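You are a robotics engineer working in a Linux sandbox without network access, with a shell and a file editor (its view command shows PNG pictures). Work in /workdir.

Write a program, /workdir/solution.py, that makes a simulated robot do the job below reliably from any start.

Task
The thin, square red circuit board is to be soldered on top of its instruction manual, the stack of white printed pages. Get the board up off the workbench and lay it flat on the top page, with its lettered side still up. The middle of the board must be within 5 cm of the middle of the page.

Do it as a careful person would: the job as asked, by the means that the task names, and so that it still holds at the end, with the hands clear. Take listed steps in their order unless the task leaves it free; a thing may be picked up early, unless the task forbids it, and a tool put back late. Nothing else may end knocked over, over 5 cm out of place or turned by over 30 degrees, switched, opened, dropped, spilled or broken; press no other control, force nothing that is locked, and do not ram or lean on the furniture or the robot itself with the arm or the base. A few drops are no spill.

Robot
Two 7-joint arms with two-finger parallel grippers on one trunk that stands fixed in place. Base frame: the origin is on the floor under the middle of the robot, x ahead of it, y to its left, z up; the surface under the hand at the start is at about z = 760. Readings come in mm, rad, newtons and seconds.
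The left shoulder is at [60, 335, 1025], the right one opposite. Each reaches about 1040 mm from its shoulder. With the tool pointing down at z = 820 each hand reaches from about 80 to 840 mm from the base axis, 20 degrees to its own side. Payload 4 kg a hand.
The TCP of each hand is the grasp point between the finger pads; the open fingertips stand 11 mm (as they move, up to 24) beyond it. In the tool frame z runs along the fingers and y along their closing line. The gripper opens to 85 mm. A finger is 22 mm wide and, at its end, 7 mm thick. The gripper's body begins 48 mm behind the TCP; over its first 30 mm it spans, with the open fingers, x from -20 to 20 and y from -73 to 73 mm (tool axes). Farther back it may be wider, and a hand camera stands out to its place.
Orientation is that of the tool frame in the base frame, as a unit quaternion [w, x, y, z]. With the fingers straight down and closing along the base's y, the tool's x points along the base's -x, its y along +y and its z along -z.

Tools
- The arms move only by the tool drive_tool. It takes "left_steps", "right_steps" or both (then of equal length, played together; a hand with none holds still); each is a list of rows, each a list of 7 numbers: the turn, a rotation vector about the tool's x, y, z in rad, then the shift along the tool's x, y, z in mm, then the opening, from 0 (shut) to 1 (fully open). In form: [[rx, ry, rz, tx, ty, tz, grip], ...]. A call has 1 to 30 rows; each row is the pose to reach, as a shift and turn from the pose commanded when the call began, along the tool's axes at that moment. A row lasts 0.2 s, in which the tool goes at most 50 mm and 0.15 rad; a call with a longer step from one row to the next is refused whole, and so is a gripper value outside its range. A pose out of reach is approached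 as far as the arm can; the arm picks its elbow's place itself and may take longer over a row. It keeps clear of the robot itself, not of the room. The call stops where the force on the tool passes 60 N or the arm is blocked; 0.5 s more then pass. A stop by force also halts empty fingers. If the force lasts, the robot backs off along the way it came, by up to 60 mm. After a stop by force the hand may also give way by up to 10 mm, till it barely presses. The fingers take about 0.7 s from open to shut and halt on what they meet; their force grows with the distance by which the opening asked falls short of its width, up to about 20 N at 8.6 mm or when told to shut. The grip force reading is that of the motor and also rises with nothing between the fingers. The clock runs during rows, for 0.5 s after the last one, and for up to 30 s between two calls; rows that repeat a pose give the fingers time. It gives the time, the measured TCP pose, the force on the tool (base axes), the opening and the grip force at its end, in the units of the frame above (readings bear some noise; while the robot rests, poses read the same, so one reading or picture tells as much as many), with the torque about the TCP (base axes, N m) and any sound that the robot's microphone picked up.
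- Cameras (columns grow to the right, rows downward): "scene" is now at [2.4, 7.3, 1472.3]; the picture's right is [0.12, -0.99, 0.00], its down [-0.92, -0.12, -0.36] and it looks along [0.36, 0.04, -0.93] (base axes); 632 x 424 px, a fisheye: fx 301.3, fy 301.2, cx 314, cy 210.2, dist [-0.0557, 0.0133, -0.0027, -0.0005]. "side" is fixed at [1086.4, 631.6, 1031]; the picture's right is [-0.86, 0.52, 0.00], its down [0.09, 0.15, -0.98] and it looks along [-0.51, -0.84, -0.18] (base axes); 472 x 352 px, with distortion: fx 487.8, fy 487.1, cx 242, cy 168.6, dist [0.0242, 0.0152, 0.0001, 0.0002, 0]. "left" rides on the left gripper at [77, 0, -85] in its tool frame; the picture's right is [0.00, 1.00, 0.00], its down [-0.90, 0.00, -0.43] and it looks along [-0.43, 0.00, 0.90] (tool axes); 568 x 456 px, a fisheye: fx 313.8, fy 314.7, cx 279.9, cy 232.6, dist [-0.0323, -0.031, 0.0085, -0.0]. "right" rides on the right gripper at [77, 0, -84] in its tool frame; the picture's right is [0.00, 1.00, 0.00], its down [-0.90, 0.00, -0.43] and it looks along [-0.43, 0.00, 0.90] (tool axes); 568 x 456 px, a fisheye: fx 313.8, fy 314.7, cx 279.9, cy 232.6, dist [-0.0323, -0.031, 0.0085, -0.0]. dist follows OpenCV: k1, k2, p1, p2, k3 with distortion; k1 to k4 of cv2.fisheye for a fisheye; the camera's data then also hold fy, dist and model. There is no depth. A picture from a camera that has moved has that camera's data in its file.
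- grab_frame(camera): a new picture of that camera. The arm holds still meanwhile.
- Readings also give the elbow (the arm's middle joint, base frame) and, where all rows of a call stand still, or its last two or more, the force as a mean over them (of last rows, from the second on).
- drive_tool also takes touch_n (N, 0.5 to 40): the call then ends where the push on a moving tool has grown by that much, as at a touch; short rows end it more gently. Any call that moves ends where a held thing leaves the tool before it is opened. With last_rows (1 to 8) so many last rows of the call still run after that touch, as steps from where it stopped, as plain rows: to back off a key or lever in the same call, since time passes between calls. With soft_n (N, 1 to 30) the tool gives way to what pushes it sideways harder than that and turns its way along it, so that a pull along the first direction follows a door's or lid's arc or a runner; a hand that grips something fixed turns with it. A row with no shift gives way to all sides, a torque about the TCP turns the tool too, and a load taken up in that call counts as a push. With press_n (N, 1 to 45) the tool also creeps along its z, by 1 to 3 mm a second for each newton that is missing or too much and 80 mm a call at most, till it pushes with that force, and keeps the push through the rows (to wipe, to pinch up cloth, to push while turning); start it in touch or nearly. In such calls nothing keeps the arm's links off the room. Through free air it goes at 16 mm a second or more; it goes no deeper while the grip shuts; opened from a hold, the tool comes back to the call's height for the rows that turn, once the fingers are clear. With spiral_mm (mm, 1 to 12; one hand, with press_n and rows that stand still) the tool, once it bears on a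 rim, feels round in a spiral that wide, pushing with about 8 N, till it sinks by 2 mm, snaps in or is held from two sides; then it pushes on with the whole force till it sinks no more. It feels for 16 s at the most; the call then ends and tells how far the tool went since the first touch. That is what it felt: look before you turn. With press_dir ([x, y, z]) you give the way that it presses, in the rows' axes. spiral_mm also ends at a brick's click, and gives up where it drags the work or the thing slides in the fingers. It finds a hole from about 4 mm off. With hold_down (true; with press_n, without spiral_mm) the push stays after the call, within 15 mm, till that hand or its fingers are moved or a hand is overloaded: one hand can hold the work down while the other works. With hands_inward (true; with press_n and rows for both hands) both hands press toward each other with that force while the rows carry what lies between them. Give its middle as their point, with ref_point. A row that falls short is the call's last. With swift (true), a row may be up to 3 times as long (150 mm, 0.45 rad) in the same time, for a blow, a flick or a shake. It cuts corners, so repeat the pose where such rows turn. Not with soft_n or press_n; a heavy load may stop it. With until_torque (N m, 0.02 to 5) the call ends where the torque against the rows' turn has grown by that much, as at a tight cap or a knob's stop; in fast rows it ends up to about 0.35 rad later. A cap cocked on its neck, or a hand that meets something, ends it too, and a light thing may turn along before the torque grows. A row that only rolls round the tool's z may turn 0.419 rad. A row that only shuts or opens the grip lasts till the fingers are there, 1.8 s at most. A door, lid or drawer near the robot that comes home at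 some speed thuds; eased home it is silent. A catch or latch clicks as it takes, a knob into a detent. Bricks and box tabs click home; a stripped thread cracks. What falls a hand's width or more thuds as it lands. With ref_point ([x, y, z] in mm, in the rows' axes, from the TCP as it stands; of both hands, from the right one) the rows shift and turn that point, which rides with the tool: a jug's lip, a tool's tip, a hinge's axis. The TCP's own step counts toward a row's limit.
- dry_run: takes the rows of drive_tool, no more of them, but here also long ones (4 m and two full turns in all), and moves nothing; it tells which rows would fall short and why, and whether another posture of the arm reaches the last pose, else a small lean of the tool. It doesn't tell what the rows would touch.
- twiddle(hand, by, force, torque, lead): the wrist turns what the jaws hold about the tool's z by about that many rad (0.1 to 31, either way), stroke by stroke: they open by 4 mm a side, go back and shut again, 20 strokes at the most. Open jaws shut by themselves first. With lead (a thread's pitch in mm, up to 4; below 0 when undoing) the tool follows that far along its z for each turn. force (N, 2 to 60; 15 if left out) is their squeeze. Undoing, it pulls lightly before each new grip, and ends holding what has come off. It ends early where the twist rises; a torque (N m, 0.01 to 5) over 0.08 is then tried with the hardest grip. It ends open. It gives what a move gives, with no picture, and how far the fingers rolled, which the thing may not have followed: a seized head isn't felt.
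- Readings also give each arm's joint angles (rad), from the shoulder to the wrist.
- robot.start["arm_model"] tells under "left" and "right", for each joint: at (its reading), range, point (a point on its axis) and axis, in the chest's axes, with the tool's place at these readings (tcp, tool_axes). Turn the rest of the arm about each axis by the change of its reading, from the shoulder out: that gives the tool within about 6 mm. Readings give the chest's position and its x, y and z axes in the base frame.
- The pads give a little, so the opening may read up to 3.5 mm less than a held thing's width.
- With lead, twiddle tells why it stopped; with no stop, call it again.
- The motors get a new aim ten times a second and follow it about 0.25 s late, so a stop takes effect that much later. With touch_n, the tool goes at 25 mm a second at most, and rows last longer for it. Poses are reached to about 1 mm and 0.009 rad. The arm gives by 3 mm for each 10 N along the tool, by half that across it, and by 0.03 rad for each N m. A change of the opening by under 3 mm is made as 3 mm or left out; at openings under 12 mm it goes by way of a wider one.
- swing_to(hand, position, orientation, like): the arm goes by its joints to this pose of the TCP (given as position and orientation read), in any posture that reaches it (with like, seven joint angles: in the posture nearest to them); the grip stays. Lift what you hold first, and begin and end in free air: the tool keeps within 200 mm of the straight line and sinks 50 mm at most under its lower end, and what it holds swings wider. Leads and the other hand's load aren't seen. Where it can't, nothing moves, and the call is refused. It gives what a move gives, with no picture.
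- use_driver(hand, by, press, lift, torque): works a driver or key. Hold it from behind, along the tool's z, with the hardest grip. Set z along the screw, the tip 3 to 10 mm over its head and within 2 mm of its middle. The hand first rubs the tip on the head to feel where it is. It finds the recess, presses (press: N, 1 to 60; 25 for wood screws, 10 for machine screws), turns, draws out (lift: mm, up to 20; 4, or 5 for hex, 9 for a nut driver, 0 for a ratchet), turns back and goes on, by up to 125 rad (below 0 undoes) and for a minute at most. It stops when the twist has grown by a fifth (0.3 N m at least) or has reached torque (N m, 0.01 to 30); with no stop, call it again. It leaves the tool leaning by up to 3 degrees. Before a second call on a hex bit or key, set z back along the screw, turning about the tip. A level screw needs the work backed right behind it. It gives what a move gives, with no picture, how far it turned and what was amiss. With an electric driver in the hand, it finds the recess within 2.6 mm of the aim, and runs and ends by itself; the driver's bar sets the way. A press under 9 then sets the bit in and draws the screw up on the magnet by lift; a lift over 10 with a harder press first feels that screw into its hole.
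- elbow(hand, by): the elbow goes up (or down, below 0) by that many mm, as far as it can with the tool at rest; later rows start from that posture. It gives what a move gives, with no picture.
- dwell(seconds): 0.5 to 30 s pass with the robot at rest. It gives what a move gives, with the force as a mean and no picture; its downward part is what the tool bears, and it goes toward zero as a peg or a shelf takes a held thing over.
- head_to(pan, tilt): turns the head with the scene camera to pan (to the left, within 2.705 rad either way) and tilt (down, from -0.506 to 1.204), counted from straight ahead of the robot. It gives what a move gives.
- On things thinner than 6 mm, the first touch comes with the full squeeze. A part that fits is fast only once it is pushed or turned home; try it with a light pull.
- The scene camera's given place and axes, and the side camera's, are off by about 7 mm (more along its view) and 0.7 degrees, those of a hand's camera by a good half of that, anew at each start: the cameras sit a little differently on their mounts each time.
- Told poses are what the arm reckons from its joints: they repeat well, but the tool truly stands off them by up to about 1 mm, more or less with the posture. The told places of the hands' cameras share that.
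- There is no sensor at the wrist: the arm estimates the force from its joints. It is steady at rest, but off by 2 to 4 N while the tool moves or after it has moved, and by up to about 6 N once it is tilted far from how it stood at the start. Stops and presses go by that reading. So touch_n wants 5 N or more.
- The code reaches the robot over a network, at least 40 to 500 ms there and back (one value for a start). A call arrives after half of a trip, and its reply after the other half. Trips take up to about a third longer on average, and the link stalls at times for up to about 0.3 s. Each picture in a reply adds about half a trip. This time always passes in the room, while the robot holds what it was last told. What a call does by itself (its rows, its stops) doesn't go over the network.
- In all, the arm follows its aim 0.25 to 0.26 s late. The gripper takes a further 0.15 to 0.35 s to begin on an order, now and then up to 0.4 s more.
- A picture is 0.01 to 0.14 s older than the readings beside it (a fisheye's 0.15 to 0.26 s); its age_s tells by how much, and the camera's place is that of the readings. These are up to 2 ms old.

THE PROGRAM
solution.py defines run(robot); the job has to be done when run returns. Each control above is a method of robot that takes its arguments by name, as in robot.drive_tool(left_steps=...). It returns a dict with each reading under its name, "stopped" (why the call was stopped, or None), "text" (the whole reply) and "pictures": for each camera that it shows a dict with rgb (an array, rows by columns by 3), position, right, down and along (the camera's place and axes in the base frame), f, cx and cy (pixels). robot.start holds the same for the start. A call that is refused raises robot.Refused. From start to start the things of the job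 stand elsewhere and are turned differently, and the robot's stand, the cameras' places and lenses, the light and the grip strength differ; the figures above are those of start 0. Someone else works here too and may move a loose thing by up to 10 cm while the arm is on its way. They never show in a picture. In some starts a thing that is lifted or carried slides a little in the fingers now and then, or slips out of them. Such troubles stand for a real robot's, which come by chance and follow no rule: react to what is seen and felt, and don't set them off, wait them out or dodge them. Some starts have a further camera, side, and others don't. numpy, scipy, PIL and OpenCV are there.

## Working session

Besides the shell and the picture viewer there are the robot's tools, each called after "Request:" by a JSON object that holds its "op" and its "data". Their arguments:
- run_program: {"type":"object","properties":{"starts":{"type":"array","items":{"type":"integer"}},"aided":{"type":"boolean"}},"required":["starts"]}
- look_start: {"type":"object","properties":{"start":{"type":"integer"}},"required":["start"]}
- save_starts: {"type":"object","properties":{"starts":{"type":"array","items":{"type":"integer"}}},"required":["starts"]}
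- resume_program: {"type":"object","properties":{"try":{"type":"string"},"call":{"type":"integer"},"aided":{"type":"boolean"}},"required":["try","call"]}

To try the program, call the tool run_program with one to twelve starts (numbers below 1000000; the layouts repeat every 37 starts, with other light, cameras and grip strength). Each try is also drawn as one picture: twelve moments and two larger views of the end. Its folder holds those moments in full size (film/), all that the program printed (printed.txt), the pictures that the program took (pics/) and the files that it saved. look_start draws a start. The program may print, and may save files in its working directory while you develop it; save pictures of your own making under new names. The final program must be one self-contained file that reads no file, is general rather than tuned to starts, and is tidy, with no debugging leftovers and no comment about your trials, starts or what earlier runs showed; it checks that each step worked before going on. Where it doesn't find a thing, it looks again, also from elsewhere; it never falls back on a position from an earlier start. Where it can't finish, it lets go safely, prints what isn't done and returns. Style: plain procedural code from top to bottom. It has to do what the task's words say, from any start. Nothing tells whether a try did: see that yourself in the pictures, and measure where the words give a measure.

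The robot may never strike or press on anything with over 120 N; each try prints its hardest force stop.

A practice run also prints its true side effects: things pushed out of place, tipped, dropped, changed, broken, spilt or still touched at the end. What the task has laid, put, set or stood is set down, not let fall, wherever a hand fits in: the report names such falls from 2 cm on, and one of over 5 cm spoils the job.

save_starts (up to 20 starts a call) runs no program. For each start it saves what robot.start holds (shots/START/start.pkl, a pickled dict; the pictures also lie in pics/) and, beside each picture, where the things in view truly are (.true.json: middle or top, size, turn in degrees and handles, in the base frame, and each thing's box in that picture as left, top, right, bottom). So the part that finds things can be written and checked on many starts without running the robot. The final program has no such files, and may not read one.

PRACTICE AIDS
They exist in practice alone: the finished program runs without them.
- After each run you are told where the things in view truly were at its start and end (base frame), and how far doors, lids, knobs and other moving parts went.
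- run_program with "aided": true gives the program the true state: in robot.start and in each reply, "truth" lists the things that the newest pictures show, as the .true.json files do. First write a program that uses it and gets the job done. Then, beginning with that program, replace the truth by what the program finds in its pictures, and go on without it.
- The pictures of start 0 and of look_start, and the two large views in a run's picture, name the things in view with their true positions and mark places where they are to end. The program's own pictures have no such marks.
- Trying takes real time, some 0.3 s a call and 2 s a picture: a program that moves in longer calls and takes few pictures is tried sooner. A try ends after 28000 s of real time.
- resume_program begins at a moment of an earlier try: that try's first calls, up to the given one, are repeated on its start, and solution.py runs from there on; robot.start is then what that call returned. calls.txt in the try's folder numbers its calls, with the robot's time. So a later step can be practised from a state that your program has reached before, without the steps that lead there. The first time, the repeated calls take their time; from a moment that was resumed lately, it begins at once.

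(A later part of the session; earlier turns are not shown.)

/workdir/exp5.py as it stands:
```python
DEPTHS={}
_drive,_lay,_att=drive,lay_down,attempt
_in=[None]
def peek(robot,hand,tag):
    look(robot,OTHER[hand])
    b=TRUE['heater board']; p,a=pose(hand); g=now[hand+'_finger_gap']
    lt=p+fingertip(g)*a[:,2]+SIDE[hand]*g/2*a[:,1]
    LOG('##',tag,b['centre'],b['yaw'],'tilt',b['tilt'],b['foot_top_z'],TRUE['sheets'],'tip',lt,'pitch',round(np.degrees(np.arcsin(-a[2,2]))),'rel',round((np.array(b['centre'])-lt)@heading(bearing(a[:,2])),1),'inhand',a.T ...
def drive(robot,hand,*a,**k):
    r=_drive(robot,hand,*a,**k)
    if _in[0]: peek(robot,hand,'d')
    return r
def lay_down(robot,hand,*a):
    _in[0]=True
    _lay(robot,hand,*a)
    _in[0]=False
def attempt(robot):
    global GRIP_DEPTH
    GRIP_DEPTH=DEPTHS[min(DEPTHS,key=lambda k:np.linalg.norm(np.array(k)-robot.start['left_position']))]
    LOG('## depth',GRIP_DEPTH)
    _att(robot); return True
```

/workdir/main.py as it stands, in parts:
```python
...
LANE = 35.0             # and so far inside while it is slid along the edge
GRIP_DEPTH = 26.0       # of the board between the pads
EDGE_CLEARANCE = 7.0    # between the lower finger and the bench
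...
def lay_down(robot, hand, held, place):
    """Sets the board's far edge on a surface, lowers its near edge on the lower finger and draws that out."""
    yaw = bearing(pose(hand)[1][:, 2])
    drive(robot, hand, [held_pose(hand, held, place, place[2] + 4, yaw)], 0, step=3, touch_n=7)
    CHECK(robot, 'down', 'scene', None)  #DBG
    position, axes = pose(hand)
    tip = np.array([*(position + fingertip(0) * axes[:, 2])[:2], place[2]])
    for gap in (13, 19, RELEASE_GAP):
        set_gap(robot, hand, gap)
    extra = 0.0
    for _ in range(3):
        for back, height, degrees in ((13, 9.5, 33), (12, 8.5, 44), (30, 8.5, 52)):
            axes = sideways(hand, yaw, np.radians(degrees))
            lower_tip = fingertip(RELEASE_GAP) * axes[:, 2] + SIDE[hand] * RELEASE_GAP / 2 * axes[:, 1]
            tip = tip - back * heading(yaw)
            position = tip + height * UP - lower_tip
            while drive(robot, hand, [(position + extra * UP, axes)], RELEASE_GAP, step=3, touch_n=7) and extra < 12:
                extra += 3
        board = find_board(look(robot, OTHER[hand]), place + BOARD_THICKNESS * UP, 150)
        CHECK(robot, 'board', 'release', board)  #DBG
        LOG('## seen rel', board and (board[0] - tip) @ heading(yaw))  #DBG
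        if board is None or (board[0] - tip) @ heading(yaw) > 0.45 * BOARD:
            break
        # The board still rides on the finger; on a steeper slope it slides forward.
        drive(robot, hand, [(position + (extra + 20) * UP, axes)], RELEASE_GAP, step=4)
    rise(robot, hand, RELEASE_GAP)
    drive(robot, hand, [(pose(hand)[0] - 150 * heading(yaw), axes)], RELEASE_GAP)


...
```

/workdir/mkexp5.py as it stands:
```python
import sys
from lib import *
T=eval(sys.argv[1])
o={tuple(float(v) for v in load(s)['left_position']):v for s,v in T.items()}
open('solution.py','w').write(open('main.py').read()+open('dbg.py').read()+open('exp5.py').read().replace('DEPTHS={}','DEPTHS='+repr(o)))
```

```bash
cd /workdir && for r in runs/018*; do echo $r; grep '##' $r/log.txt | cut -c1-200 | sed 's/\.0//g'; done; grep -v '^[0-9]' runs/018_start7/log.txt | tail -12 | cut -c1-260; tail -8 runs/018_start7/log.txt | cut -c1-220
```

```text
runs/018_start0
## depth 26
## d [795, 43, 790] -125 tilt 25 [768, 812] [[792, 39], [799, 37]] tip [764.4  35.8 800.2] pitch 25 rel 23.4 inhand [-21.   -0.1  49.8]
## d [795, 42, 774] -125 tilt 10 [765, 784] [[793, 40], [800, 38]] tip [757.5  25.  774. ] pitch 33 rel 35.3 inhand [-21.    6.5  53.5]
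## d [797, 46, 766] -127 tilt 0 [765, 767] [[795, 39], [801, 38]] tip [749.9  15.8 772.8] pitch 44 rel 51.6 inhand [-21.8  17.7  66. ]
## d [797, 46, 766] -127 tilt 0 [765, 767] [[795, 39], [801, 38]] tip [733.4  -9.2 774.2] pitch 52 rel 81.7 inhand [-20.3  46.4  80.7]
## seen rel 78.29247581681314
## d [797, 46, 766] -127 tilt 0 [765, 767] [[795, 39], [801, 38]] tip [733.1  -9.4 788.9] pitch 52 rel 82.1 inhand [-20.5  37.7  92.5]
## d [797, 46, 766] -127 tilt 0 [765, 767] [[795, 39], [801, 38]] tip [732.9  -8.2 892.7] pitch 52 rel 81.1 inhand [-21.5 -26.6 173.9]
## d [797, 46, 766] -127 tilt 0 [765, 767] [[795, 39], [801, 38]] tip [ 647.6 -132.   893.4] pitch 52 rel 231.5 inhand [-20.8  90.4 267.1]
runs/018_start13
## depth 26
## d [740, 8, 790] -54 tilt 25 [769, 812] [[737, 7], [744, 5]] tip [708.9  13.6 800.5] pitch 25 rel 22.3 inhand [-22.3   1.   49. ]
## d [739, 10, 776] -54 tilt 11 [765, 786] [[738, 7], [744, 4]] tip [701.4  24.1 773.8] pitch 33 rel 33.3 inhand [-22.5  -6.9  50.7]
## d [740, 9, 771] -54 tilt 6 [765, 778] [[738, 6], [744, 4]] tip [694.   33.6 773.8] pitch 44 rel 46.5 inhand [-23.6 -17.4  59.4]
## d [740, 8, 766] -54 tilt 0 [765, 767] [[738, 7], [744, 4]] tip [678.4  57.9 773.2] pitch 52 rel 76.3 inhand [-21.8 -42.7  76.6]
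## seen rel 76.99812610906086
## d [740, 8, 766] -54 tilt 0 [765, 767] [[738, 7], [744, 4]] tip [678.3  59.1 788.4] pitch 52 rel 77.3 inhand [-21.  -34.1  89.2]
## d [740, 8, 766] -54 tilt 0 [765, 767] [[738, 7], [744, 4]] tip [677.5  57.8 893.4] pitch 52 rel 76.7 inhand [-22.2  30.7 171.7]
## d [740, 8, 766] -54 tilt 0 [765, 767] [[738, 7], [744, 4]] tip [592.8 181.4 891.8] pitch 52 rel 226.5 inhand [-21.6 -86.9 263.1]
runs/018_start14
## depth 39
## d [733, -17, 788] -53 tilt 26 [765, 812] [[728, -18], [735, -19]] tip [695.1   2.  806.2] pitch 25 rel 37.2 inhand [-20.3   1.6  65.7]
## d [732, -19, 766] -53 tilt 0 [765, 767] [[729, -19], [736, -21]] tip [688.7  12.3 774.6] pitch 32 rel 50.4 inhand [-17.5  -6.9  71.2]
## d [732, -19, 766] -53 tilt 0 [765, 767] [[729, -19], [736, -21]] tip [680.3  22.2 772.8] pitch 44 rel 63.5 inhand [-18.6 -26.4  74.3]
## d [732, -19, 766] -53 tilt 0 [765, 767] [[729, -19], [736, -21]] tip [663.5  46.  773.4] pitch 52 rel 92.4 inhand [-19.  -55.5  86.6]
## seen rel 89.5801183356979
## d [732, -19, 766] -53 tilt 0 [765, 767] [[729, -19], [736, -21]] tip [663.8  46.3 788.6] pitch 52 rel 92.5 inhand [-18.5 -46.3  98.7]
## d [732, -19, 766] -53 tilt 0 [765, 767] [[729, -19], [736, -21]] tip [663.2  46.4 893.1] pitch 52 rel 93 inhand [-19.1  17.1 181.4]
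## d [732, -19, 766] -53 tilt 0 [765, 767] [[729, -19], [736, -21]] tip [576.8 168.7 892.5] pitch 52 rel 242.8 inhand [ -19.1 -100.2  273.3]
runs/018_start18
## depth 45
## d [692, 14, 790] 55 tilt 25 [768, 812] [[686, 11], [693, 9]] tip [663.6  27.4 791. ] pitch 25 rel 5.3 inhand [-30.9   0.6  29.5]
## d [690, 9, 781] 57 tilt 18 [765, 798] [[686, 11], [692, 9]] tip [657.2  16.5 774.6] pitch 33 rel 12.7 inhand [-31.2  -0.7  31.3]
## d [685, 3, 784] 55 tilt 21 [765, 802] [[684, 9], [691, 7]] tip [648.5   7.5 773.4] pitch 44 rel 17.2 inhand [-32.5   6.7  29. ]
## d [682, 6, 772] 54 tilt 6 [765, 778] [[683, 9], [689, 6]] tip [632.2 -17.9 773.3] pitch 52 rel 48.3 inhand [-26.7  24.4  54.7]
## seen rel 45.6427619304706
## d [682, 7, 766] 54 tilt 0 [765, 767] [[683, 9], [689, 6]] tip [632.3 -18.2 787.7] pitch 52 rel 49.3 inhand [-25.9  12.6  71.4]
## d [682, 7, 766] 54 tilt 0 [765, 767] [[683, 9], [689, 6]] tip [632.1 -17.1 894.2] pitch 52 rel 48.6 inhand [-26.4 -53.6 155. ]
## d [682, 7, 766] 54 tilt 0 [765, 767] [[683, 9], [689, 6]] tip [ 545.6 -139.9  893.6] pitch 52 rel 198.7 inhand [-26.8  64.3 247.1]
runs/018_start2
## depth 44
## d [793, -57, 793] 55 tilt 25 [770, 815] [[792, -61], [799, -63]] tip [763.7 -44.6 794. ] pitch 25 rel 6.8 inhand [-31.1   1.1  30.8]
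## d [791, -61, 781] 57 tilt 18 [765, 798] [[792, -62], [798, -63]] tip [756.7 -55.  774.7] pitch 33 rel 14.8 inhand [-31.5   0.2  33. ]
## d [786, -68, 783] 56 tilt 20 [765, 800] [[791, -63], [798, -64]] tip [749.  -65.2 771.9] pitch 44 rel 18.7 inhand [-32.1   7.9  29.8]
## d [784, -66, 771] 53 tilt 6 [765, 777] [[791, -62], [798, -63]] tip [732.6 -89.6 774.1] pitch 52 rel 48.7 inhand [-28.6  23.4  56.6]
## seen rel 55.72850656574519
## d [783, -68, 766] 54 tilt 0 [765, 767] [[791, -62], [797, -64]] tip [733.2 -89.2 789. ] pitch 52 rel 46 inhand [-28.7   9.1  70.4]
## d [783, -68, 766] 54 tilt 0 [765, 767] [[791, -62], [797, -64]] tip [732.3 -89.6 877.8] pitch 52 rel 46.7 inhand [-29.4 -45.8 140.6]
## d [783, -68, 766] 54 tilt 0 [765, 767] [[791, -62], [797, -64]] tip [ 646.2 -212.5  878.4] pitch 52 rel 196.8 inhand [-29.5  72.9 233.7]
runs/018_start25
## depth 26
## d [743, -12, 797] -66 tilt 25 [772, 822] [[742, -11], [749, -13]] tip [706.7  11.3 814.3] pitch 25 rel 39.8 inhand [-16.4  -0.4  67.7]
## d [742, -10, 772] -63 tilt 7 [765, 780] [[744, -13], [750, -14]] tip [699.   21.1 774.7] pitch 33 rel 50.1 inhand [-17.5 -12.1  67.4]
## d [741, -10, 766] -63 tilt 0 [765, 767] [[743, -12], [749, -13]] tip [692.3  32.1 773.8] pitch 44 rel 62.3 inhand [-15.8 -24.8  74.3]
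## d [741, -10, 766] -63 tilt 0 [765, 767] [[743, -12], [749, -13]] tip [676.3  56.5 772.7] pitch 52 rel 91.6 inhand [-14.9 -54.8  85.8]
## seen rel 96.24439164239134
## d [741, -10, 766] -63 tilt 0 [765, 767] [[743, -12], [749, -13]] tip [675.9  56.7 787.5] pitch 52 rel 92 inhand [-15.1 -46.   97.7]
## d [741, -10, 766] -63 tilt 0 [765, 767] [[743, -12], [749, -13]] tip [676.2  55.9 893.3] pitch 52 rel 91.2 inhand [-14.8  20.  180.4]
## d [741, -10, 766] -63 tilt 0 [765, 767] [[743, -12], [749, -13]] tip [591.2 179.7 893.3] pitch 52 rel 241.3 inhand [-15.1 -99.  272.7]
runs/018_start7
## depth 14
## depth 14
runs/018_start9
## depth 32
## d [795, -62, 790] -55 tilt 25 [768, 812] [[792, -61], [799, -63]] tip [764.6 -62.4 797.4] pitch 25 rel 17.1 inhand [-25.2   0.4  43. ]
## d [794, -59, 777] -55 tilt 13 [765, 789] [[792, -61], [799, -63]] tip [757.5 -51.6 774.7] pitch 33 rel 27 inhand [-25.7  -3.7  45.4]
## d [795, -61, 774] -54 tilt 9 [765, 783] [[793, -62], [799, -63]] tip [750.2 -42.6 773.9] pitch 44 rel 40.7 inhand [-26.2 -15.6  53.1]
## d [790, -59, 766] -53 tilt 0 [765, 767] [[791, -61], [798, -62]] tip [733.8 -16.8 773. ] pitch 52 rel 66.8 inhand [-22.2 -35.1  70.7]
## seen rel 65.90399631860036
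## d [790, -59, 766] -53 tilt 0 [765, 767] [[791, -61], [798, -62]] tip [734.3 -17.2 787.7] pitch 52 rel 66.2 inhand [-22.  -25.6  81.9]
## d [790, -59, 766] -53 tilt 0 [765, 767] [[791, -61], [798, -62]] tip [732.7 -16.6 892.7] pitch 52 rel 67.5 inhand [-22.7  37.7 165.4]
## d [790, -59, 766] -53 tilt 0 [765, 767] [[791, -61], [798, -62]] tip [646.5 106.5 891.9] pitch 52 rel 217.9 inhand [-22.5 -79.3 258.1]
   # board scene err [ 1.9 10.1  0.2] 1.3 true [343.0, 384.0, 761.0] 35.0 0 {'fill': 0.7, 'size': 98.23}
   # board scene err [ 1.8 10.1  0.2] 1.1 true [343.0, 384.0, 761.0] 35.0 0 {'fill': 0.7, 'size': 98.31}
   # board scene err [2.5 9.7 0.2] 1.4 true [343.0, 384.0, 761.0] 35.0 0 {'fill': 0.68, 'size': 97.46}
   # lifted scene None {'inhand': array([-11.7,  -0.7,  60.1])} ([364.0, 383.0, 802.0], 35.0, 25, [779.0, 824.0])
   # held right err [ 2.8 -1.3 -2. ] 0.5 true [538.0, 97.0, 799.0] 20.0 25 {'fill': 0.67, 'size': 98.35, 'inhand': array([-10.6,  -0.9,  65.5])}
   # page right err [ 1.7 -1.   3. ] true [745.0, -10.0, 762.0] -178.0 [[742.0, -11.0], [749.0, -13.0]] {'page': 0.95, 'inhand': array([-10.6,  -0.9,  65.5])}
>>> Setback: the board has slipped out of the fingers
   # setback scene None {} ([728.0, -11.0, 766.0], 32.0, 0, [765.0, 767.0])
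## depth 14
   # board scene err [22.1  9.4 -4.4] 0.5 true [728.0, -11.0, 766.0] 32.0 0 {'fill': 0.74, 'size': 98.35}
   # page scene err [21.3  8.1  3. ] true [745.0, -10.0, 762.0] -178.0 [] {'page': 0.92}
>>> The board lies on the middle of the top page.
## depth 14
52 drive l 4 {} t 92.4 [700.6, 31.8, 847.1] F [0.8, -2.0, 0.5] g 0.0 19.4 q [-0.3, 1.1, -0.7, 1.7, -2.1, 0.4, -1.6] ez 1212  
53 drive l 3 {} t 93.7 [700.6, 31.3, 920.0] F [0.8, -0.8, 0.6] g 0.0 19.8 q [-0.3, 1.0, -0.8, 1.7, -2.0, 0.3, -1.8] ez 1252  
54 swing r 0 {} t 96.8 [480.5, -339.8, 1009.8] F [-0.9, 1.0, 0.7] g 85.2 0.0 q [-0.6, 0.4, -0.8, 1.6, 0.3, 1.3, 2.3] ez 1412  
55 swing l 0 {} t 109.3 [480.5, 339.7, 1010.2] F [-0.3, -1.2, -0.1] g 0.0 19.6 q [-0.6, 0.4, -0.8, 1.6, 0.3, 1.3, 2.3] ez 1414  
   # board scene err [22.1  9.4 -4.4] 0.5 true [728.0, -11.0, 766.0] 32.0 0 {'fill': 0.74, 'size': 98.35}
   # page scene err [21.3  8.1  3. ] true [745.0, -10.0, 762.0] -178.0 [] {'page': 0.92}
>>> The board lies on the middle of the top page.
```

```bash
cd /workdir && for s in 14 25 7; do echo == $s; sed -n '/# lifted/,$p' runs/018_start$s/log.txt | grep -v '^##' | head -24 | cut -c1-210 | sed 's/\.0\b//g'; done
```

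```text
== 14
   # lifted scene None {'inhand': array([-30.1,  -0.2,  41.6])} ([417, 398, 800], -58, 25, [777, 823])
47 drive l 18 {} t 78.2 [493.6, 113.1, 816.8] F [3.2, -0.9, 0] g 1.7 31.7 q [-0.6, 1.1, -0.7, 2.2, -1.8, 0.5, -1.4] ez 1200  
   # held right err [-2.   2.   1.1] 3.5 true [535, 85, 798] -76 25 {'fill': 0.67, 'size': 98.14, 'inhand': array([-29.5,  -0. ,  44.6])}
   # page right err [-4.2  0.2  3. ] true [722, -10, 762] -1 [[718, -6], [725, -8]] {'page': 0.92, 'inhand': array([-29.5,  -0. ,  44.6])}
49 drive l 11 {} t 81.2 [673.9, 6.1, 821.7] F [2.6, -0.6, -0.6] g 1.7 32 q [-0.2, 1.1, -0.6, 1.8, -2.4, 0.5, -1.3] ez 1200  
   # held right err [-5.2  0.2  2.5] -3 true [724, -31, 793] -52 26 {'fill': 0.69, 'size': 96, 'inhand': array([-19.4,   1. ,  65.8])}
   # page right err [ 4.  -7.6  3. ] true [722, -10, 762] -1 [[728, -18], [735, -19]] {'page': 0.74, 'inhand': array([-19.4,   1. ,  65.8])}
51 drive l 1 {} t 82.3 [680.7, 18.7, 827.7] F [1.4, 0.4, -0.7] g 1.7 32.4 q [-0.2, 1.2, -0.7, 1.8, -2.3, 0.5, -1.4] ez 1198  
   # held right err [-7.  -0.   3.2] -1.2 true [731, -18, 799] -53 26 {'fill': 0.69, 'size': 96.24, 'inhand': array([-20.1,   1.2,  65.5])}
   # page right err [ 4.  -7.6  3. ] true [722, -10, 762] -1 [[728, -18], [735, -19]] {'page': 0.78, 'inhand': array([-20.1,   1.2,  65.5])}
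53 drive l 4 {'touch_n': 7} t 84 [682.8, 19.8, 817.3] F [1.4, 0.2, -0.6] g 1.7 32.6 q [-0.2, 1.2, -0.7, 1.7, -2.3, 0.5, -1.4] ez 1189  
   # down scene None {'inhand': array([-20.3,   0.7,  65.3])} ([733, -17, 789], -53, 26, [765, 812])
56 drive l 1 {} t 85.8 [682.9, 19.9, 817.3] F [2.1, 0.1, -0.9] g 12.7 0.1 q [-0.2, 1.2, -0.7, 1.7, -2.3, 0.5, -1.4] ez 1189  
57 drive l 1 {} t 87 [682.9, 20, 817.3] F [2.2, 0.1, -0.8] g 18.7 0.4 q [-0.2, 1.2, -0.7, 1.7, -2.3, 0.5, -1.4] ez 1189  
58 drive l 1 {} t 88.2 [682.9, 20, 817.2] F [2.2, 0, -0.7] g 25.9 0.1 q [-0.2, 1.2, -0.7, 1.7, -2.3, 0.5, -1.4] ez 1189  
59 drive l 7 {'touch_n': 7} t 90.4 [681.1, 23.2, 798.4] F [2.6, -0.4, -0.1] g 25.9 0 q [-0.2, 1.1, -0.6, 1.7, -2.3, 0.3, -1.4] ez 1204  
61 drive l 7 {'touch_n': 7} t 92.5 [675.5, 28.9, 798.8] F [1.9, -0.3, -0.3] g 25.9 0 q [-0.2, 1.1, -0.7, 1.6, -2.3, 0, -1.5] ez 1233  
63 drive l 9 {'touch_n': 7} t 95.1 [661, 49.8, 800.3] F [1.8, -1.1, -1.4] g 25.9 0.1 q [-0.2, 1, -0.8, 1.6, -2.3, -0.2, -1.5] ez 1243  
   # board release err [-4.1  1.4  0.3] 0.8 true [732, -19, 766] -53 0 {'fill': 0.71, 'size': 96.83}
66 drive l 4 {} t 97 [661.3, 50.1, 815.5] F [1.2, -0.9, -0.4] g 25.9 0 q [-0.2, 1, -0.8, 1.6, -2.3, -0.2, -1.5] ez 1250  
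68 drive l 3 {} t 98.3 [660.7, 50.1, 920] F [2.5, -1.8, 0] g 25.9 0 q [-0.3, 0.9, -1, 1.5, -2.4, -0.5, -1.4] ez 1288  
70 drive l 5 {} t 100.2 [574.2, 172.5, 919.4] F [1.1, -2.2, 0.8] g 25.9 0.1 q [-0.7, 0.8, -1.2, 1.9, -2.4, -0.4, -1.3] ez 1314  
   # board right err [-4.5  1.5  0.6] 1.2 true [732, -19, 766] -53 0 {'fill': 0.71, 'size': 96.78, 'page': 0.89}
   # page right err [ 3.9 -3.6  3. ] true [722, -10, 762] -1 [[729, -19], [736, -21]] {}
== 25
   # lifted scene None {'inhand': array([-20.7,  -0.8,  53. ])} ([366, 394, 801], -57, 25, [778, 823])
40 drive l 18 {} t 70.8 [482.8, 126.8, 822.2] F [0, 2, -0.4] g 1.6 30.5 q [-0.7, 1.1, -0.7, 2.2, -1.7, 0.6, -1.4] ez 1211  
   # held right err [ 2.5 -0.2 -0.4] 4.4 true [519, 85, 798] -74 25 {'fill': 0.71, 'size': 100.75, 'inhand': array([-19.8,   0.1,  57. ])}
   # page right err [ 1.7 -5.1  3. ] true [745, -10, 762] -178 [[742, -11], [749, -13]] {'page': 0.98, 'inhand': array([-19.8,   0.1,  57. ])}
42 drive l 13 {} t 74.3 [698.7, 15.9, 827.7] F [-1, 1.2, -0.3] g 1.6 30.2 q [-0.2, 1.2, -0.7, 1.7, -2.2, 0.4, -1.5] ez 1194  
   # held right err [ 6.3 -4.1 -3.1] 5.5 true [747, -25, 799] -66 25 {'fill': 0.7, 'size': 98.57, 'inhand': array([-16.2,   0.2,  67.6])}
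   # page right err [ 1.7 -5.1  3. ] true [745, -10, 762] -178 [[742, -11], [749, -13]] {'page': 0.79, 'inhand': array([-16.2,   0.2,  67.6])}
44 drive l 1 {} t 75.5 [691.6, 30.7, 835.7] F [-0.6, 2, -1.2] g 1.6 30.5 q [-0.3, 1.1, -0.7, 1.7, -2.2, 0.4, -1.5] ez 1201  
   # held right err [ 4.  -3.1 -3. ] 10.6 true [740, -11, 808] -66 25 {'fill': 0.7, 'size': 100.24, 'inhand': array([-15.9,  -0.7,  67.8])}
   # page right err [ 1.7 -5.1  3. ] true [745, -10, 762] -178 [[742, -11], [749, -13]] {'page': 0.86, 'inhand': array([-15.9,  -0.7,  67.8])}
46 drive l 4 {'touch_n': 7} t 77.2 [694.3, 29, 825.3] F [-1.4, 0.4, 0.7] g 1.6 30.2 q [-0.3, 1.2, -0.7, 1.7, -2.2, 0.4, -1.5] ez 1193  
   # down scene None {'inhand': array([-16.4,  -0.4,  67.7])} ([743, -12, 797], -66, 25, [772, 822])
49 drive l 1 {} t 78.7 [694.5, 29.1, 825.4] F [-1.3, 0.3, 0.9] g 12.8 0.3 q [-0.3, 1.2, -0.7, 1.7, -2.2, 0.4, -1.5] ez 1193  
50 drive l 1 {} t 80 [694.5, 29.1, 825.3] F [-1.3, 0.4, 0.9] g 18.8 0.3 q [-0.3, 1.2, -0.7, 1.7, -2.2, 0.4, -1.5] ez 1193  
51 drive l 1 {} t 81.2 [694.5, 29.1, 825.2] F [-1.3, 0.4, 0.9] g 26 0.4 q [-0.3, 1.2, -0.7, 1.7, -2.2, 0.4, -1.5] ez 1193  
52 drive l 10 {'touch_n': 7} t 83.8 [691.6, 31.8, 798.7] F [-0.3, 0.9, 1] g 26 0.1 q [-0.2, 1.1, -0.7, 1.7, -2.2, 0.3, -1.5] ez 1201  
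54 drive l 7 {'touch_n': 7} t 86 [687.7, 38.9, 799.9] F [-0.9, 0.3, -0.1] g 26 0.1 q [-0.2, 1.1, -0.8, 1.6, -2.1, -0.1, -1.6] ez 1213  
56 drive l 9 {'touch_n': 7} t 88.6 [673.6, 60.2, 799.6] F [-0.5, -0.3, 0.5] g 26 0.1 q [-0.2, 1.1, -0.8, 1.6, -2.2, -0.3, -1.6] ez 1225  
   # board release err [ 1.6 -4.4  0.4] -0.5 true [741, -10, 766] -63 0 {'fill': 0.71, 'size': 98.46}
59 drive l 4 {} t 90.3 [673.2, 60.4, 814.4] F [0, 0, -0.6] g 26 0 q [-0.3, 1.1, -0.9, 1.6, -2.2, -0.3, -1.5] ez 1231  
61 drive l 4 {} t 91.9 [673.5, 59.6, 920.2] F [0, -0.1, 0.8] g 26 0.1 q [-0.3, 1, -1.1, 1.5, -2.3, -0.6, -1.5] ez 1269  
63 drive l 5 {} t 93.9 [588.6, 183.4, 920.2] F [0.5, 0.8, 1.2] g 26 0.2 q [-0.7, 0.9, -1.2, 1.9, -2.3, -0.5, -1.3] ez 1291  
   # board right err [ 1.2 -4.9  0.6] -0.8 true [741, -10, 766] -63 0 {'fill': 0.71, 'size': 98.4, 'page': 0.98}
   # page right err [ 1.7 -5.1  3. ] true [745, -10, 762] -178 [[743, -12], [749, -13]] {}
== 7
   # lifted scene None {'inhand': array([-11.7,  -0.7,  60.1])} ([364, 383, 802], 35, 25, [779, 824])
48 drive l 18 {} t 87 [507.5, 149.4, 826.1] F [-0.1, -2.2, 0.8] g 1.6 17.4 q [-0.7, 1.1, -0.6, 2.1, -1.5, 0.6, -1.6] ez 1226  
   # held right err [ 2.8 -1.3 -2. ] 0.5 true [538, 97, 799] 20 25 {'fill': 0.67, 'size': 98.35, 'inhand': array([-10.6,  -0.9,  65.5])}
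   # page right err [ 1.7 -1.   3. ] true [745, -10, 762] -178 [[742, -11], [749, -13]] {'page': 0.95, 'inhand': array([-10.6,  -0.9,  65.5])}
50 drive l 12 {} t 90.6 [700.8, 31.5, 831.7] F [0.1, -2, 1] g 0 18.8 q [-0.3, 1.1, -0.7, 1.7, -2.1, 0.4, -1.6] ez 1201 stopped in row 12 (left hand): the held thing left the tool; the commanded  
>>> Setback: the board has slipped out of the fingers
   # setback scene None {} ([728, -11, 766], 32, 0, [765, 767])
52 drive l 4 {} t 92.4 [700.6, 31.8, 847.1] F [0.8, -2, 0.5] g 0 19.4 q [-0.3, 1.1, -0.7, 1.7, -2.1, 0.4, -1.6] ez 1212  
53 drive l 3 {} t 93.7 [700.6, 31.3, 920] F [0.8, -0.8, 0.6] g 0 19.8 q [-0.3, 1, -0.8, 1.7, -2, 0.3, -1.8] ez 1252  
54 swing r 0 {} t 96.8 [480.5, -339.8, 1009.8] F [-0.9, 1, 0.7] g 85.2 0 q [-0.6, 0.4, -0.8, 1.6, 0.3, 1.3, 2.3] ez 1412  
55 swing l 0 {} t 109.3 [480.5, 339.7, 1010.2] F [-0.3, -1.2, -0.1] g 0 19.6 q [-0.6, 0.4, -0.8, 1.6, 0.3, 1.3, 2.3] ez 1414  
   # board scene err [22.1  9.4 -4.4] 0.5 true [728, -11, 766] 32 0 {'fill': 0.74, 'size': 98.35}
   # page scene err [21.3  8.1  3. ] true [745, -10, 762] -178 [] {'page': 0.92}
>>> The board lies on the middle of the top page.
```

```bash
cd /workdir && python3 - <<'E'
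s=open('main.py').read()
s=s.replace("GRIP_DEPTH = 26.0 ","GRIP_DEPTH = 31.0 ").replace("(30, 8.5, 52))","(40, 8.5, 54))")
open('main.py','w').write(s)
E
python3 mkexp5.py "{18:50,2:47,3:31,8:31,12:40,16:31}" && python3 -c "import ast;ast.parse(open('solution.py').read())"
```

```text
(no output)
```

Request:
{"op": "run_program", "data": {"starts": [18,2,3,8,12,16], "aided": true}}

```text
start 18: the program ran to its end; ended at 92 s after 63 calls; force stops 0; side effects: none; picture: runs/019_start18/film.png
truly, at the start (base frame, mm): heater board middle [379.0, -70.0, 761.0], turned 67.0 degrees; stack of printed pages middle [689.0, 13.0, 762.0], turned 175.0 degrees; three-pin header middle [639.0, 175.0, 766.0], turned 31.0 degrees; two-pin header middle [636.0, 223.0, 766.0], turned -43.0 degrees; brass wool tip cleaner middle [635.0, -345.0, 781.0], turned -90.0 degrees; black parts tray middle [650.0, 200.0, 768.0], turned -90.0 degrees; three-pin header middle [661.0, 197.0, 766.0], turned -6.0 degrees; two-pin header middle [664.0, 175.0, 766.0], turned -90.0 degrees; two-pin header middle [661.0, 226.0, 766.0], turned -80.0 degrees; iron rest middle [690.0, -265.0, 793.0], turned -90.0 degrees; piece of solder wire middle [655.0, -145.0, 760.0], turned -2.0 degrees; black test lead middle [630.0, 358.0, 766.0]; solder wick reel middle [633.0, -456.0, 764.0], turned -80.0 degrees; red test lead middle [649.0, 366.0, 768.0]; instruction page middle [686.0, 11.0, 765.0], its own corners [[834.0, 108.0, 765.0], [555.0, 129.0, 765.0], [539.0, -86.0, 765.0], [817.0, -107.0, 765.0]], 100% lying open; instruction page middle [693.0, 9.0, 765.0], its own corners [[841.0, 105.0, 765.0], [562.0, 128.0, 765.0], [545.0, -87.0, 765.0], [823.0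, -110.0, 765.0]], 100% lying open
truly, at the end (base frame, mm): heater board middle [681.0, 4.0, 766.0], turned 54.0 degrees; stack of printed pages middle [689.0, 13.0, 762.0], turned 175.0 degrees; piece of solder wire middle [655.0, -145.0, 760.0], turned -2.0 degrees; iron rest middle [690.0, -265.0, 793.0], turned -90.0 degrees; solder reel middle [721.0, -191.0, 774.0], turned -168.0 degrees; instruction page middle [682.0, 9.0, 765.0], its own corners [[831.0, 103.0, 765.0], [553.0, 129.0, 765.0], [533.0, -86.0, 765.0], [812.0, -112.0, 765.0]], 100% lying open; instruction page middle [689.0, 6.0, 765.0], its own corners [[838.0, 100.0, 765.0], [560.0, 127.0, 765.0], [539.0, -88.0, 765.0], [817.0, -115.0, 765.0]], 100% lying open; brass wool tip cleaner middle [635.0, -345.0, 781.0], turned -90.0 degrees; three-pin header middle [639.0, 175.0, 766.0], turned 31.0 degrees; two-pin header middle [664.0, 175.0, 766.0], turned -90.0 degrees; black parts tray middle [650.0, 200.0, 768.0], turned -90.0 degrees; three-pin header middle [661.0, 197.0, 766.0], turned -6.0 degrees; two-pin header middle [636.0, 223.0, 766.0], turned -43.0 degrees; two-pin header middle [661.0, 226.0, 766.0], turned -80.0 degrees; solder wick reel middle [633.0, -456.0, 764.0], turned -80.0 degrees; near crocodile clip middle [862.0, 123.0, 844.0], turned to -0.0 degrees (shut -70.0, open 70.0)
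truly, parts that move: tweezer leg turns from 0 (shut) to 4 (open) degrees: -0 at the start, -0 to -0 on the way, -0 at the end; hot plate switch slides from 0 (shut) to 12 (open) mm: 0 at the start, 0 to 0 on the way, 0 at the end; near arm link turns from -60 (shut) to 60 (open) degrees: -0 at the start, -0 to -0 on the way, -0 at the end; near crocodile clip turns from -70 (shut) to 70 (open) degrees: -0 at the start, -0 to -0 on the way, -0 at the end
The board lies on the middle of the top page.

start 2: the program ran to its end; ended at 129 s after 87 calls; force stops 0; side effects: none; picture: runs/019_start2/film.png
truly, at the start (base frame, mm): heater board middle [460.0, -101.0, 761.0], turned 97.0 degrees; stack of printed pages middle [795.0, -60.0, 762.0], turned -178.0 degrees; tweezers middle [502.0, 392.0, 765.0], turned -90.0 degrees; tweezer leg middle [498.0, 382.0, 765.0], turned to -0.0 degrees (shut 0.0, open 4.0); three-pin header middle [689.0, 125.0, 766.0], turned 31.0 degrees; black parts tray middle [700.0, 150.0, 768.0], turned -90.0 degrees; black test lead middle [680.0, 308.0, 766.0]; red test lead middle [699.0, 316.0, 768.0]; black test probe middle [815.0, 250.0, 766.0], turned 180.0 degrees; brass wool tip cleaner middle [685.0, -395.0, 781.0], turned -90.0 degrees; red test probe middle [815.0, 285.0, 766.0], turned 180.0 degrees; piece of solder wire middle [705.0, -195.0, 760.0], turned -2.0 degrees; iron rest middle [740.0, -315.0, 793.0], turned -90.0 degrees; multimeter dial middle [822.0, 380.0, 798.0], turned to 0.0 degrees (shut 0.0, open 135.0); solder wick reel middle [683.0, -506.0, 764.0], turned -80.0 degrees; multimeter middle [830.0, 380.0, 782.0], turned -90.0 degrees
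truly, at the end (base frame, mm): heater board middle [769.0, -67.0, 766.0], turned 145.0 degrees; stack of printed pages middle [795.0, -60.0, 762.0], turned -178.0 degrees; brass wool tip cleaner middle [685.0, -395.0, 781.0], turned -90.0 degrees; piece of solder wire middle [705.0, -195.0, 760.0], turned -2.0 degrees; iron rest middle [740.0, -315.0, 793.0], turned -90.0 degrees; solder reel middle [771.0, -241.0, 774.0], turned -168.0 degrees; solder wick reel middle [683.0, -506.0, 764.0], turned -80.0 degrees; three-pin header middle [689.0, 125.0, 766.0], turned 31.0 degrees; two-pin header middle [714.0, 125.0, 766.0], turned -90.0 degrees; three-pin header middle [711.0, 147.0, 766.0], turned -6.0 degrees; black parts tray middle [700.0, 150.0, 768.0], turned -90.0 degrees; instruction page middle [765.0, -67.0, 765.0], its own corners [[903.0, 42.0, 765.0], [624.0, 39.0, 765.0], [626.0, -177.0, 765.0], [906.0, -173.0, 765.0]], 100% lying open; instruction page middle [770.0, -69.0, 765.0], its own corners [[909.0, 40.0, 765.0], [629.0, 38.0, 765.0], [631.0, -178.0, 764.0], [911.0, -176.0, 765.0]], 100% lying open; two-pin header middle [686.0, 173.0, 766.0], turned -43.0 degrees; two-pin header middle [711.0, 176.0, 766.0], turned -80.0 degrees; near clip jaw middle [916.0, 69.0, 855.0], turned to -0.0 degrees (shut 0.0, open 22.0)
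truly, parts that move: tweezer leg turns from 0 (shut) to 4 (open) degrees: -0 at the start, -0 to -0 on the way, -0 at the end; multimeter dial turns from 0 (shut) to 135 (open) degrees: 0 at the start, 0 to 0 on the way, 0 at the end; near clip jaw turns from 0 (shut) to 22 (open) degrees: -0 at the start, -0 to -0 on the way, -0 at the end; near crocodile clip turns from -70 (shut) to 70 (open) degrees: -0 at the start, -0 to -0 on the way, -0 at the end; near arm link turns from -60 (shut) to 60 (open) degrees: -0 at the start, -0 to -0 on the way, -0 at the end
The board lies on the middle of the top page.

start 3: the program ran to its end; ended at 134 s after 73 calls; force stops 0; side effects: none; picture: runs/019_start3/film.png
truly, at the start (base frame, mm): heater board middle [523.0, 97.0, 761.0], turned 114.0 degrees; stack of printed pages middle [795.0, -10.0, 762.0], turned -178.0 degrees; two-pin header middle [686.0, 223.0, 766.0], turned -43.0 degrees; three-pin header middle [689.0, 175.0, 766.0], turned 31.0 degrees; black parts tray middle [700.0, 200.0, 768.0], turned -90.0 degrees; three-pin header middle [711.0, 197.0, 766.0], turned -6.0 degrees; two-pin header middle [711.0, 226.0, 766.0], turned -80.0 degrees; two-pin header middle [714.0, 175.0, 766.0], turned -90.0 degrees; black test lead middle [680.0, 358.0, 766.0]; tweezers middle [502.0, 442.0, 765.0], turned -90.0 degrees; tweezer leg middle [498.0, 432.0, 765.0], turned to -0.0 degrees (shut 0.0, open 4.0); piece of solder wire middle [705.0, -145.0, 760.0], turned -2.0 degrees; red test lead middle [699.0, 366.0, 768.0]; brass wool tip cleaner middle [685.0, -345.0, 781.0], turned -90.0 degrees; iron rest middle [740.0, -265.0, 793.0], turned -90.0 degrees; black test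 probe middle [815.0, 300.0, 766.0], turned 180.0 degrees
truly, at the end (base frame, mm): heater board middle [797.0, -16.0, 766.0], turned 127.0 degrees; stack of printed pages middle [795.0, -10.0, 762.0], turned -178.0 degrees; three-pin header middle [689.0, 175.0, 766.0], turned 31.0 degrees; two-pin header middle [686.0, 223.0, 766.0], turned -43.0 degrees; black parts tray middle [700.0, 200.0, 768.0], turned -90.0 degrees; two-pin header middle [714.0, 175.0, 766.0], turned -90.0 degrees; three-pin header middle [711.0, 197.0, 766.0], turned -6.0 degrees; two-pin header middle [711.0, 226.0, 766.0], turned -80.0 degrees; black test lead middle [680.0, 358.0, 766.0]; red test lead middle [699.0, 366.0, 768.0]; black test probe middle [815.0, 300.0, 766.0], turned 180.0 degrees; red test probe middle [815.0, 335.0, 766.0], turned 180.0 degrees; instruction page middle [794.0, -12.0, 765.0], its own corners [[930.0, 101.0, 765.0], [650.0, 91.0, 765.0], [659.0, -125.0, 765.0], [938.0, -114.0, 765.0]], 100% lying open; near crocodile clip middle [912.0, 123.0, 844.0], turned to -0.0 degrees (shut -70.0, open 70.0); instruction page middle [801.0, -13.0, 765.0], its own corners [[937.0, 99.0, 765.0], [658.0, 90.0, 765.0], [664.0, -126.0, 765.0], [944.0, -117.0, 765.0]], 100% lying open; near clip jaw middle [916.0, 119.0, 855.0], turned to -0.0 degrees (shut 0.0, open 22.0)
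truly, parts that move: tweezer leg turns from 0 (shut) to 4 (open) degrees: -0 at the start, -0 to -0 on the way, -0 at the end; near clip jaw turns from 0 (shut) to 22 (open) degrees: -0 at the start, -0 to -0 on the way, -0 at the end; near crocodile clip turns from -70 (shut) to 70 (open) degrees: -0 at the start, -0 to -0 on the way, -0 at the end; near arm link turns from -60 (shut) to 60 (open) degrees: -0 at the start, -0 to -0 on the way, -0 at the end
The board lies on the middle of the top page.

start 8: the program ran to its end; ended at 118 s after 72 calls; force stops 0; side effects: none; picture: runs/019_start8/film.png
truly, at the start (base frame, mm): heater board middle [422.0, 185.0, 761.0], turned -93.0 degrees; stack of printed pages middle [745.0, -10.0, 762.0], turned -178.0 degrees; piece of solder wire middle [655.0, -145.0, 760.0], turned -2.0 degrees; black test lead middle [630.0, 358.0, 766.0]; tweezers middle [452.0, 442.0, 765.0], turned -90.0 degrees; iron rest middle [690.0, -265.0, 793.0], turned -90.0 degrees; tweezer leg middle [448.0, 432.0, 765.0], turned to -0.0 degrees (shut 0.0, open 4.0); red test lead middle [649.0, 366.0, 768.0]; brass wool tip cleaner middle [635.0, -345.0, 781.0], turned -90.0 degrees; solder reel middle [721.0, -191.0, 774.0], turned -168.0 degrees; black parts tray middle [650.0, 200.0, 768.0], turned -90.0 degrees; three-pin header middle [661.0, 197.0, 766.0], turned -6.0 degrees; three-pin header middle [639.0, 175.0, 766.0], turned 31.0 degrees; instruction page middle [742.0, -11.0, 765.0], its own corners [[877.0, 102.0, 765.0], [598.0, 91.0, 765.0], [607.0, -125.0, 765.0], [886.0, -114.0, 765.0]], 100% lying open; instruction page middle [749.0, -13.0, 765.0], its own corners [[885.0, 100.0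, 765.0], [605.0, 90.0, 765.0], [613.0, -125.0, 765.0], [892.0, -116.0, 765.0]], 100% lying open; red test probe middle [765.0, 335.0, 766.0], turned 180.0 degrees
truly, at the end (base frame, mm): heater board middle [749.0, -8.0, 766.0], turned -56.0 degrees; stack of printed pages middle [745.0, -10.0, 762.0], turned -178.0 degrees; black parts tray middle [650.0, 200.0, 768.0], turned -90.0 degrees; black test lead middle [630.0, 358.0, 766.0]; red test lead middle [649.0, 366.0, 768.0]; black test probe middle [765.0, 300.0, 766.0], turned 180.0 degrees; red test probe middle [765.0, 335.0, 766.0], turned 180.0 degrees; instruction page middle [743.0, -12.0, 765.0], its own corners [[879.0, 100.0, 765.0], [600.0, 91.0, 765.0], [607.0, -125.0, 765.0], [886.0, -115.0, 765.0]], 100% lying open; near crocodile clip middle [862.0, 123.0, 844.0], turned to -0.0 degrees (shut -70.0, open 70.0); instruction page middle [750.0, -14.0, 765.0], its own corners [[886.0, 99.0, 765.0], [606.0, 89.0, 765.0], [614.0, -126.0, 765.0], [893.0, -117.0, 765.0]], 100% lying open; near arm link middle [867.0, 135.0, 822.0], turned to -0.0 degrees (shut -60.0, open 60.0); piece of solder wire middle [655.0, -145.0, 760.0], turned -2.0 degrees; solder reel middle [721.0, -191.0, 774.0], turned -168.0 degrees; tweezers middle [452.0, 442.0, 765.0], turned -90.0 degrees; multimeter dial middle [772.0, 430.0, 798.0], turned to 0.0 degrees (shut 0.0, open 135.0); tweezer leg middle [448.0, 432.0, 765.0], turned to -0.0 degrees (shut 0.0, open 4.0)
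truly, parts that move: tweezer leg turns from 0 (shut) to 4 (open) degrees: -0 at the start, -0 to -0 on the way, -0 at the end; hot plate switch slides from 0 (shut) to 12 (open) mm: 0 at the start, 0 to 0 on the way, 0 at the end; near crocodile clip turns from -70 (shut) to 70 (open) degrees: -0 at the start, -0 to -0 on the way, -0 at the end; near arm link turns from -60 (shut) to 60 (open) degrees: -0 at the start, -0 to -0 on the way, -0 at the end; cross bar turns from -90 (shut) to 90 (open) degrees: 0 at the start, 0 to 0 on the way, 0 at the end; magnifier arm turns from -50 (shut) to 50 (open) degrees: -0 at the start, -0 to -0 on the way, -0 at the end; multimeter dial turns from 0 (shut) to 135 (open) degrees: 0 at the start, 0 to 0 on the way, 0 at the end
The board lies on the middle of the top page.

start 12: the program ran to its end; ended at 144 s after 68 calls; force stops 0; side effects: heater board is still touched; page under is still touched; page top is still touched; picture: runs/019_start12/film.png
truly, at the start (base frame, mm): heater board middle [491.0, -181.0, 761.0], turned 128.0 degrees; stack of printed pages middle [795.0, 41.0, 762.0], turned -178.0 degrees; three-pin header middle [689.0, 225.0, 766.0], turned 31.0 degrees; two-pin header middle [686.0, 273.0, 766.0], turned -43.0 degrees; black parts tray middle [700.0, 250.0, 768.0], turned -90.0 degrees; two-pin header middle [714.0, 225.0, 766.0], turned -90.0 degrees; three-pin header middle [711.0, 247.0, 766.0], turned -6.0 degrees; two-pin header middle [711.0, 276.0, 766.0], turned -80.0 degrees; brass wool tip cleaner middle [685.0, -295.0, 781.0], turned -90.0 degrees; black test lead middle [680.0, 408.0, 766.0]; solder wick reel middle [683.0, -406.0, 764.0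], turned -80.0 degrees; iron rest middle [740.0, -215.0, 793.0], turned -90.0 degrees; instruction page middle [792.0, 39.0, 765.0], its own corners [[927.0, 152.0, 765.0], [648.0, 141.0, 765.0], [657.0, -75.0, 765.0], [936.0, -64.0, 765.0]], 100% lying open; red test lead middle [699.0, 416.0, 768.0]; instruction page middle [799.0, 37.0, 765.0], its own corners [[935.0, 150.0, 765.0], [655.0, 141.0, 765.0], [663.0, -75.0, 765.0], [942.0, -66.0, 765.0]], 100% lying open; piece of solder wire middle [705.0, -95.0, 760.0], turned -2.0 degrees
truly, at the end (base frame, mm): heater board middle [801.0, 52.0, 766.0], turned 134.0 degrees; stack of printed pages middle [795.0, 41.0, 762.0], turned -178.0 degrees; instruction page middle [802.0, 42.0, 765.0], its own corners [[934.0, 159.0, 765.0], [656.0, 140.0, 765.0], [670.0, -75.0, 765.0], [948.0, -57.0, 765.0]], 100% lying open; instruction page middle [808.0, 41.0, 765.0], its own corners [[942.0, 156.0, 765.0], [663.0, 141.0, 765.0], [674.0, -74.0, 765.0], [953.0, -60.0, 765.0]], 100% lying open; solder reel middle [771.0, -141.0, 774.0], turned -168.0 degrees; piece of solder wire middle [705.0, -95.0, 760.0], turned -2.0 degrees; near crocodile clip middle [912.0, 173.0, 844.0], turned to -0.0 degrees (shut -70.0, open 70.0); two-pin header middle [714.0, 225.0, 766.0], turned -90.0 degrees; iron rest middle [740.0, -215.0, 793.0], turned -90.0 degrees; near clip jaw middle [916.0, 170.0, 855.0], turned to -0.0 degrees (shut 0.0, open 22.0); near arm link middle [917.0, 185.0, 822.0], turned to -0.0 degrees (shut -60.0, open 60.0); three-pin header middle [689.0, 225.0, 766.0], turned 31.0 degrees; scrap of plastic wrapper middle [945.0, 163.0, 762.0], turned -70.0 degrees; three-pin header middle [711.0, 247.0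, 766.0], turned -6.0 degrees; black parts tray middle [700.0, 250.0, 768.0], turned -90.0 degrees; small plywood washer plate middle [969.0, 165.0, 762.0], turned -150.0 degrees
truly, parts that move: tweezer leg turns from 0 (shut) to 4 (open) degrees: -0 at the start, -0 to -0 on the way, -0 at the end; hot plate switch slides from 0 (shut) to 12 (open) mm: 0 at the start, 0 to 0 on the way, 0 at the end; near clip jaw turns from 0 (shut) to 22 (open) degrees: -0 at the start, -0 to -0 on the way, -0 at the end; near crocodile clip turns from -70 (shut) to 70 (open) degrees: -0 at the start, -0 to -0 on the way, -0 at the end; near arm link turns from -60 (shut) to 60 (open) degrees: -0 at the start, -0 to -0 on the way, -0 at the end
Setback: the board has slipped out of the fingers
The board lies on the middle of the top page.

start 16: the program ran to its end; ended at 193 s after 105 calls; force stops 0; side effects: none; picture: runs/019_start16/film.png
truly, at the start (base frame, mm): heater board middle [632.0, 224.0, 761.0], turned -173.0 degrees; stack of printed pages middle [789.0, 42.0, 762.0], turned -1.0 degrees; tweezer leg middle [548.0, 482.0, 765.0], turned to -0.0 degrees (shut 0.0, open 4.0); tweezers middle [552.0, 492.0, 765.0], turned -90.0 degrees; black test lead middle [730.0, 408.0, 766.0]; red test lead middle [749.0, 416.0, 768.0]; black parts tray middle [750.0, 250.0, 768.0], turned -90.0 degrees; three-pin header middle [739.0, 225.0, 766.0], turned 31.0 degrees; black test probe middle [865.0, 350.0, 766.0], turned 180.0 degrees; red test probe middle [865.0, 385.0, 766.0], turned 180.0 degrees; piece of solder wire middle [755.0, -95.0, 760.0], turned -2.0 degrees; multimeter dial middle [872.0, 480.0, 798.0], turned to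 0.0 degrees (shut 0.0, open 135.0); multimeter middle [880.0, 480.0, 782.0], turned -90.0 degrees; brass wool tip cleaner middle [735.0, -295.0, 781.0], turned -90.0 degrees; instruction page middle [785.0, 46.0, 765.0], its own corners [[643.0, -59.0, 765.0], [922.0, -66.0, 765.0], [927.0, 150.0, 765.0], [648.0, 157.0, 765.0]], 100% lying open
truly, at the end (base frame, mm): heater board middle [784.0, 41.0, 766.0], turned -144.0 degrees; stack of printed pages middle [789.0, 42.0, 762.0], turned -1.0 degrees; two-pin header middle [736.0, 273.0, 766.0], turned -43.0 degrees; black parts tray middle [750.0, 250.0, 768.0], turned -90.0 degrees; two-pin header middle [761.0, 276.0, 766.0], turned -80.0 degrees; black test lead middle [730.0, 408.0, 766.0]; red test lead middle [749.0, 416.0, 768.0]; instruction page middle [787.0, 45.0, 765.0], its own corners [[645.0, -60.0, 765.0], [924.0, -66.0, 765.0], [928.0, 150.0, 765.0], [649.0, 156.0, 765.0]], 100% lying open; instruction page middle [793.0, 43.0, 765.0], its own corners [[652.0, -63.0, 765.0], [931.0, -67.0, 765.0], [934.0, 149.0, 765.0], [655.0, 153.0, 765.0]], 100% lying open; black test probe middle [865.0, 350.0, 766.0], turned 180.0 degrees; tweezers middle [552.0, 492.0, 765.0], turned -90.0 degrees; tweezer leg middle [548.0, 482.0, 765.0], turned to -0.0 degrees (shut 0.0, open 4.0); piece of solder wire middle [755.0, -95.0, 760.0], turned -2.0 degrees; red test probe middle [865.0, 385.0, 766.0], turned 180.0 degrees; near crocodile clip middle [962.0, 173.0, 844.0], turned to -0.0 degrees (shut -70.0, open 70.0); solder reel middle [821.0, -141.0, 774.0], turned -168.0 degrees
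truly, parts that move: tweezer leg turns from 0 (shut) to 4 (open) degrees: -0 at the start, -0 to -0 on the way, -0 at the end; multimeter dial turns from 0 (shut) to 135 (open) degrees: 0 at the start, 0 to 0 on the way, 0 at the end; hot plate switch slides from 0 (shut) to 12 (open) mm: 0 at the start, 0 to 0 on the way, 0 at the end; near crocodile clip turns from -70 (shut) to 70 (open) degrees: -0 at the start, -0 to -0 on the way, -0 at the end; near arm link turns from -60 (shut) to 60 (open) degrees: -0 at the start, -0 to -0 on the way, -0 at the end; cross bar turns from -90 (shut) to 90 (open) degrees: 0 at the start, 0 to 0 on the way, 0 at the end
Setback: the board has slipped out of the fingers
The board lies on the middle of the top page.
```

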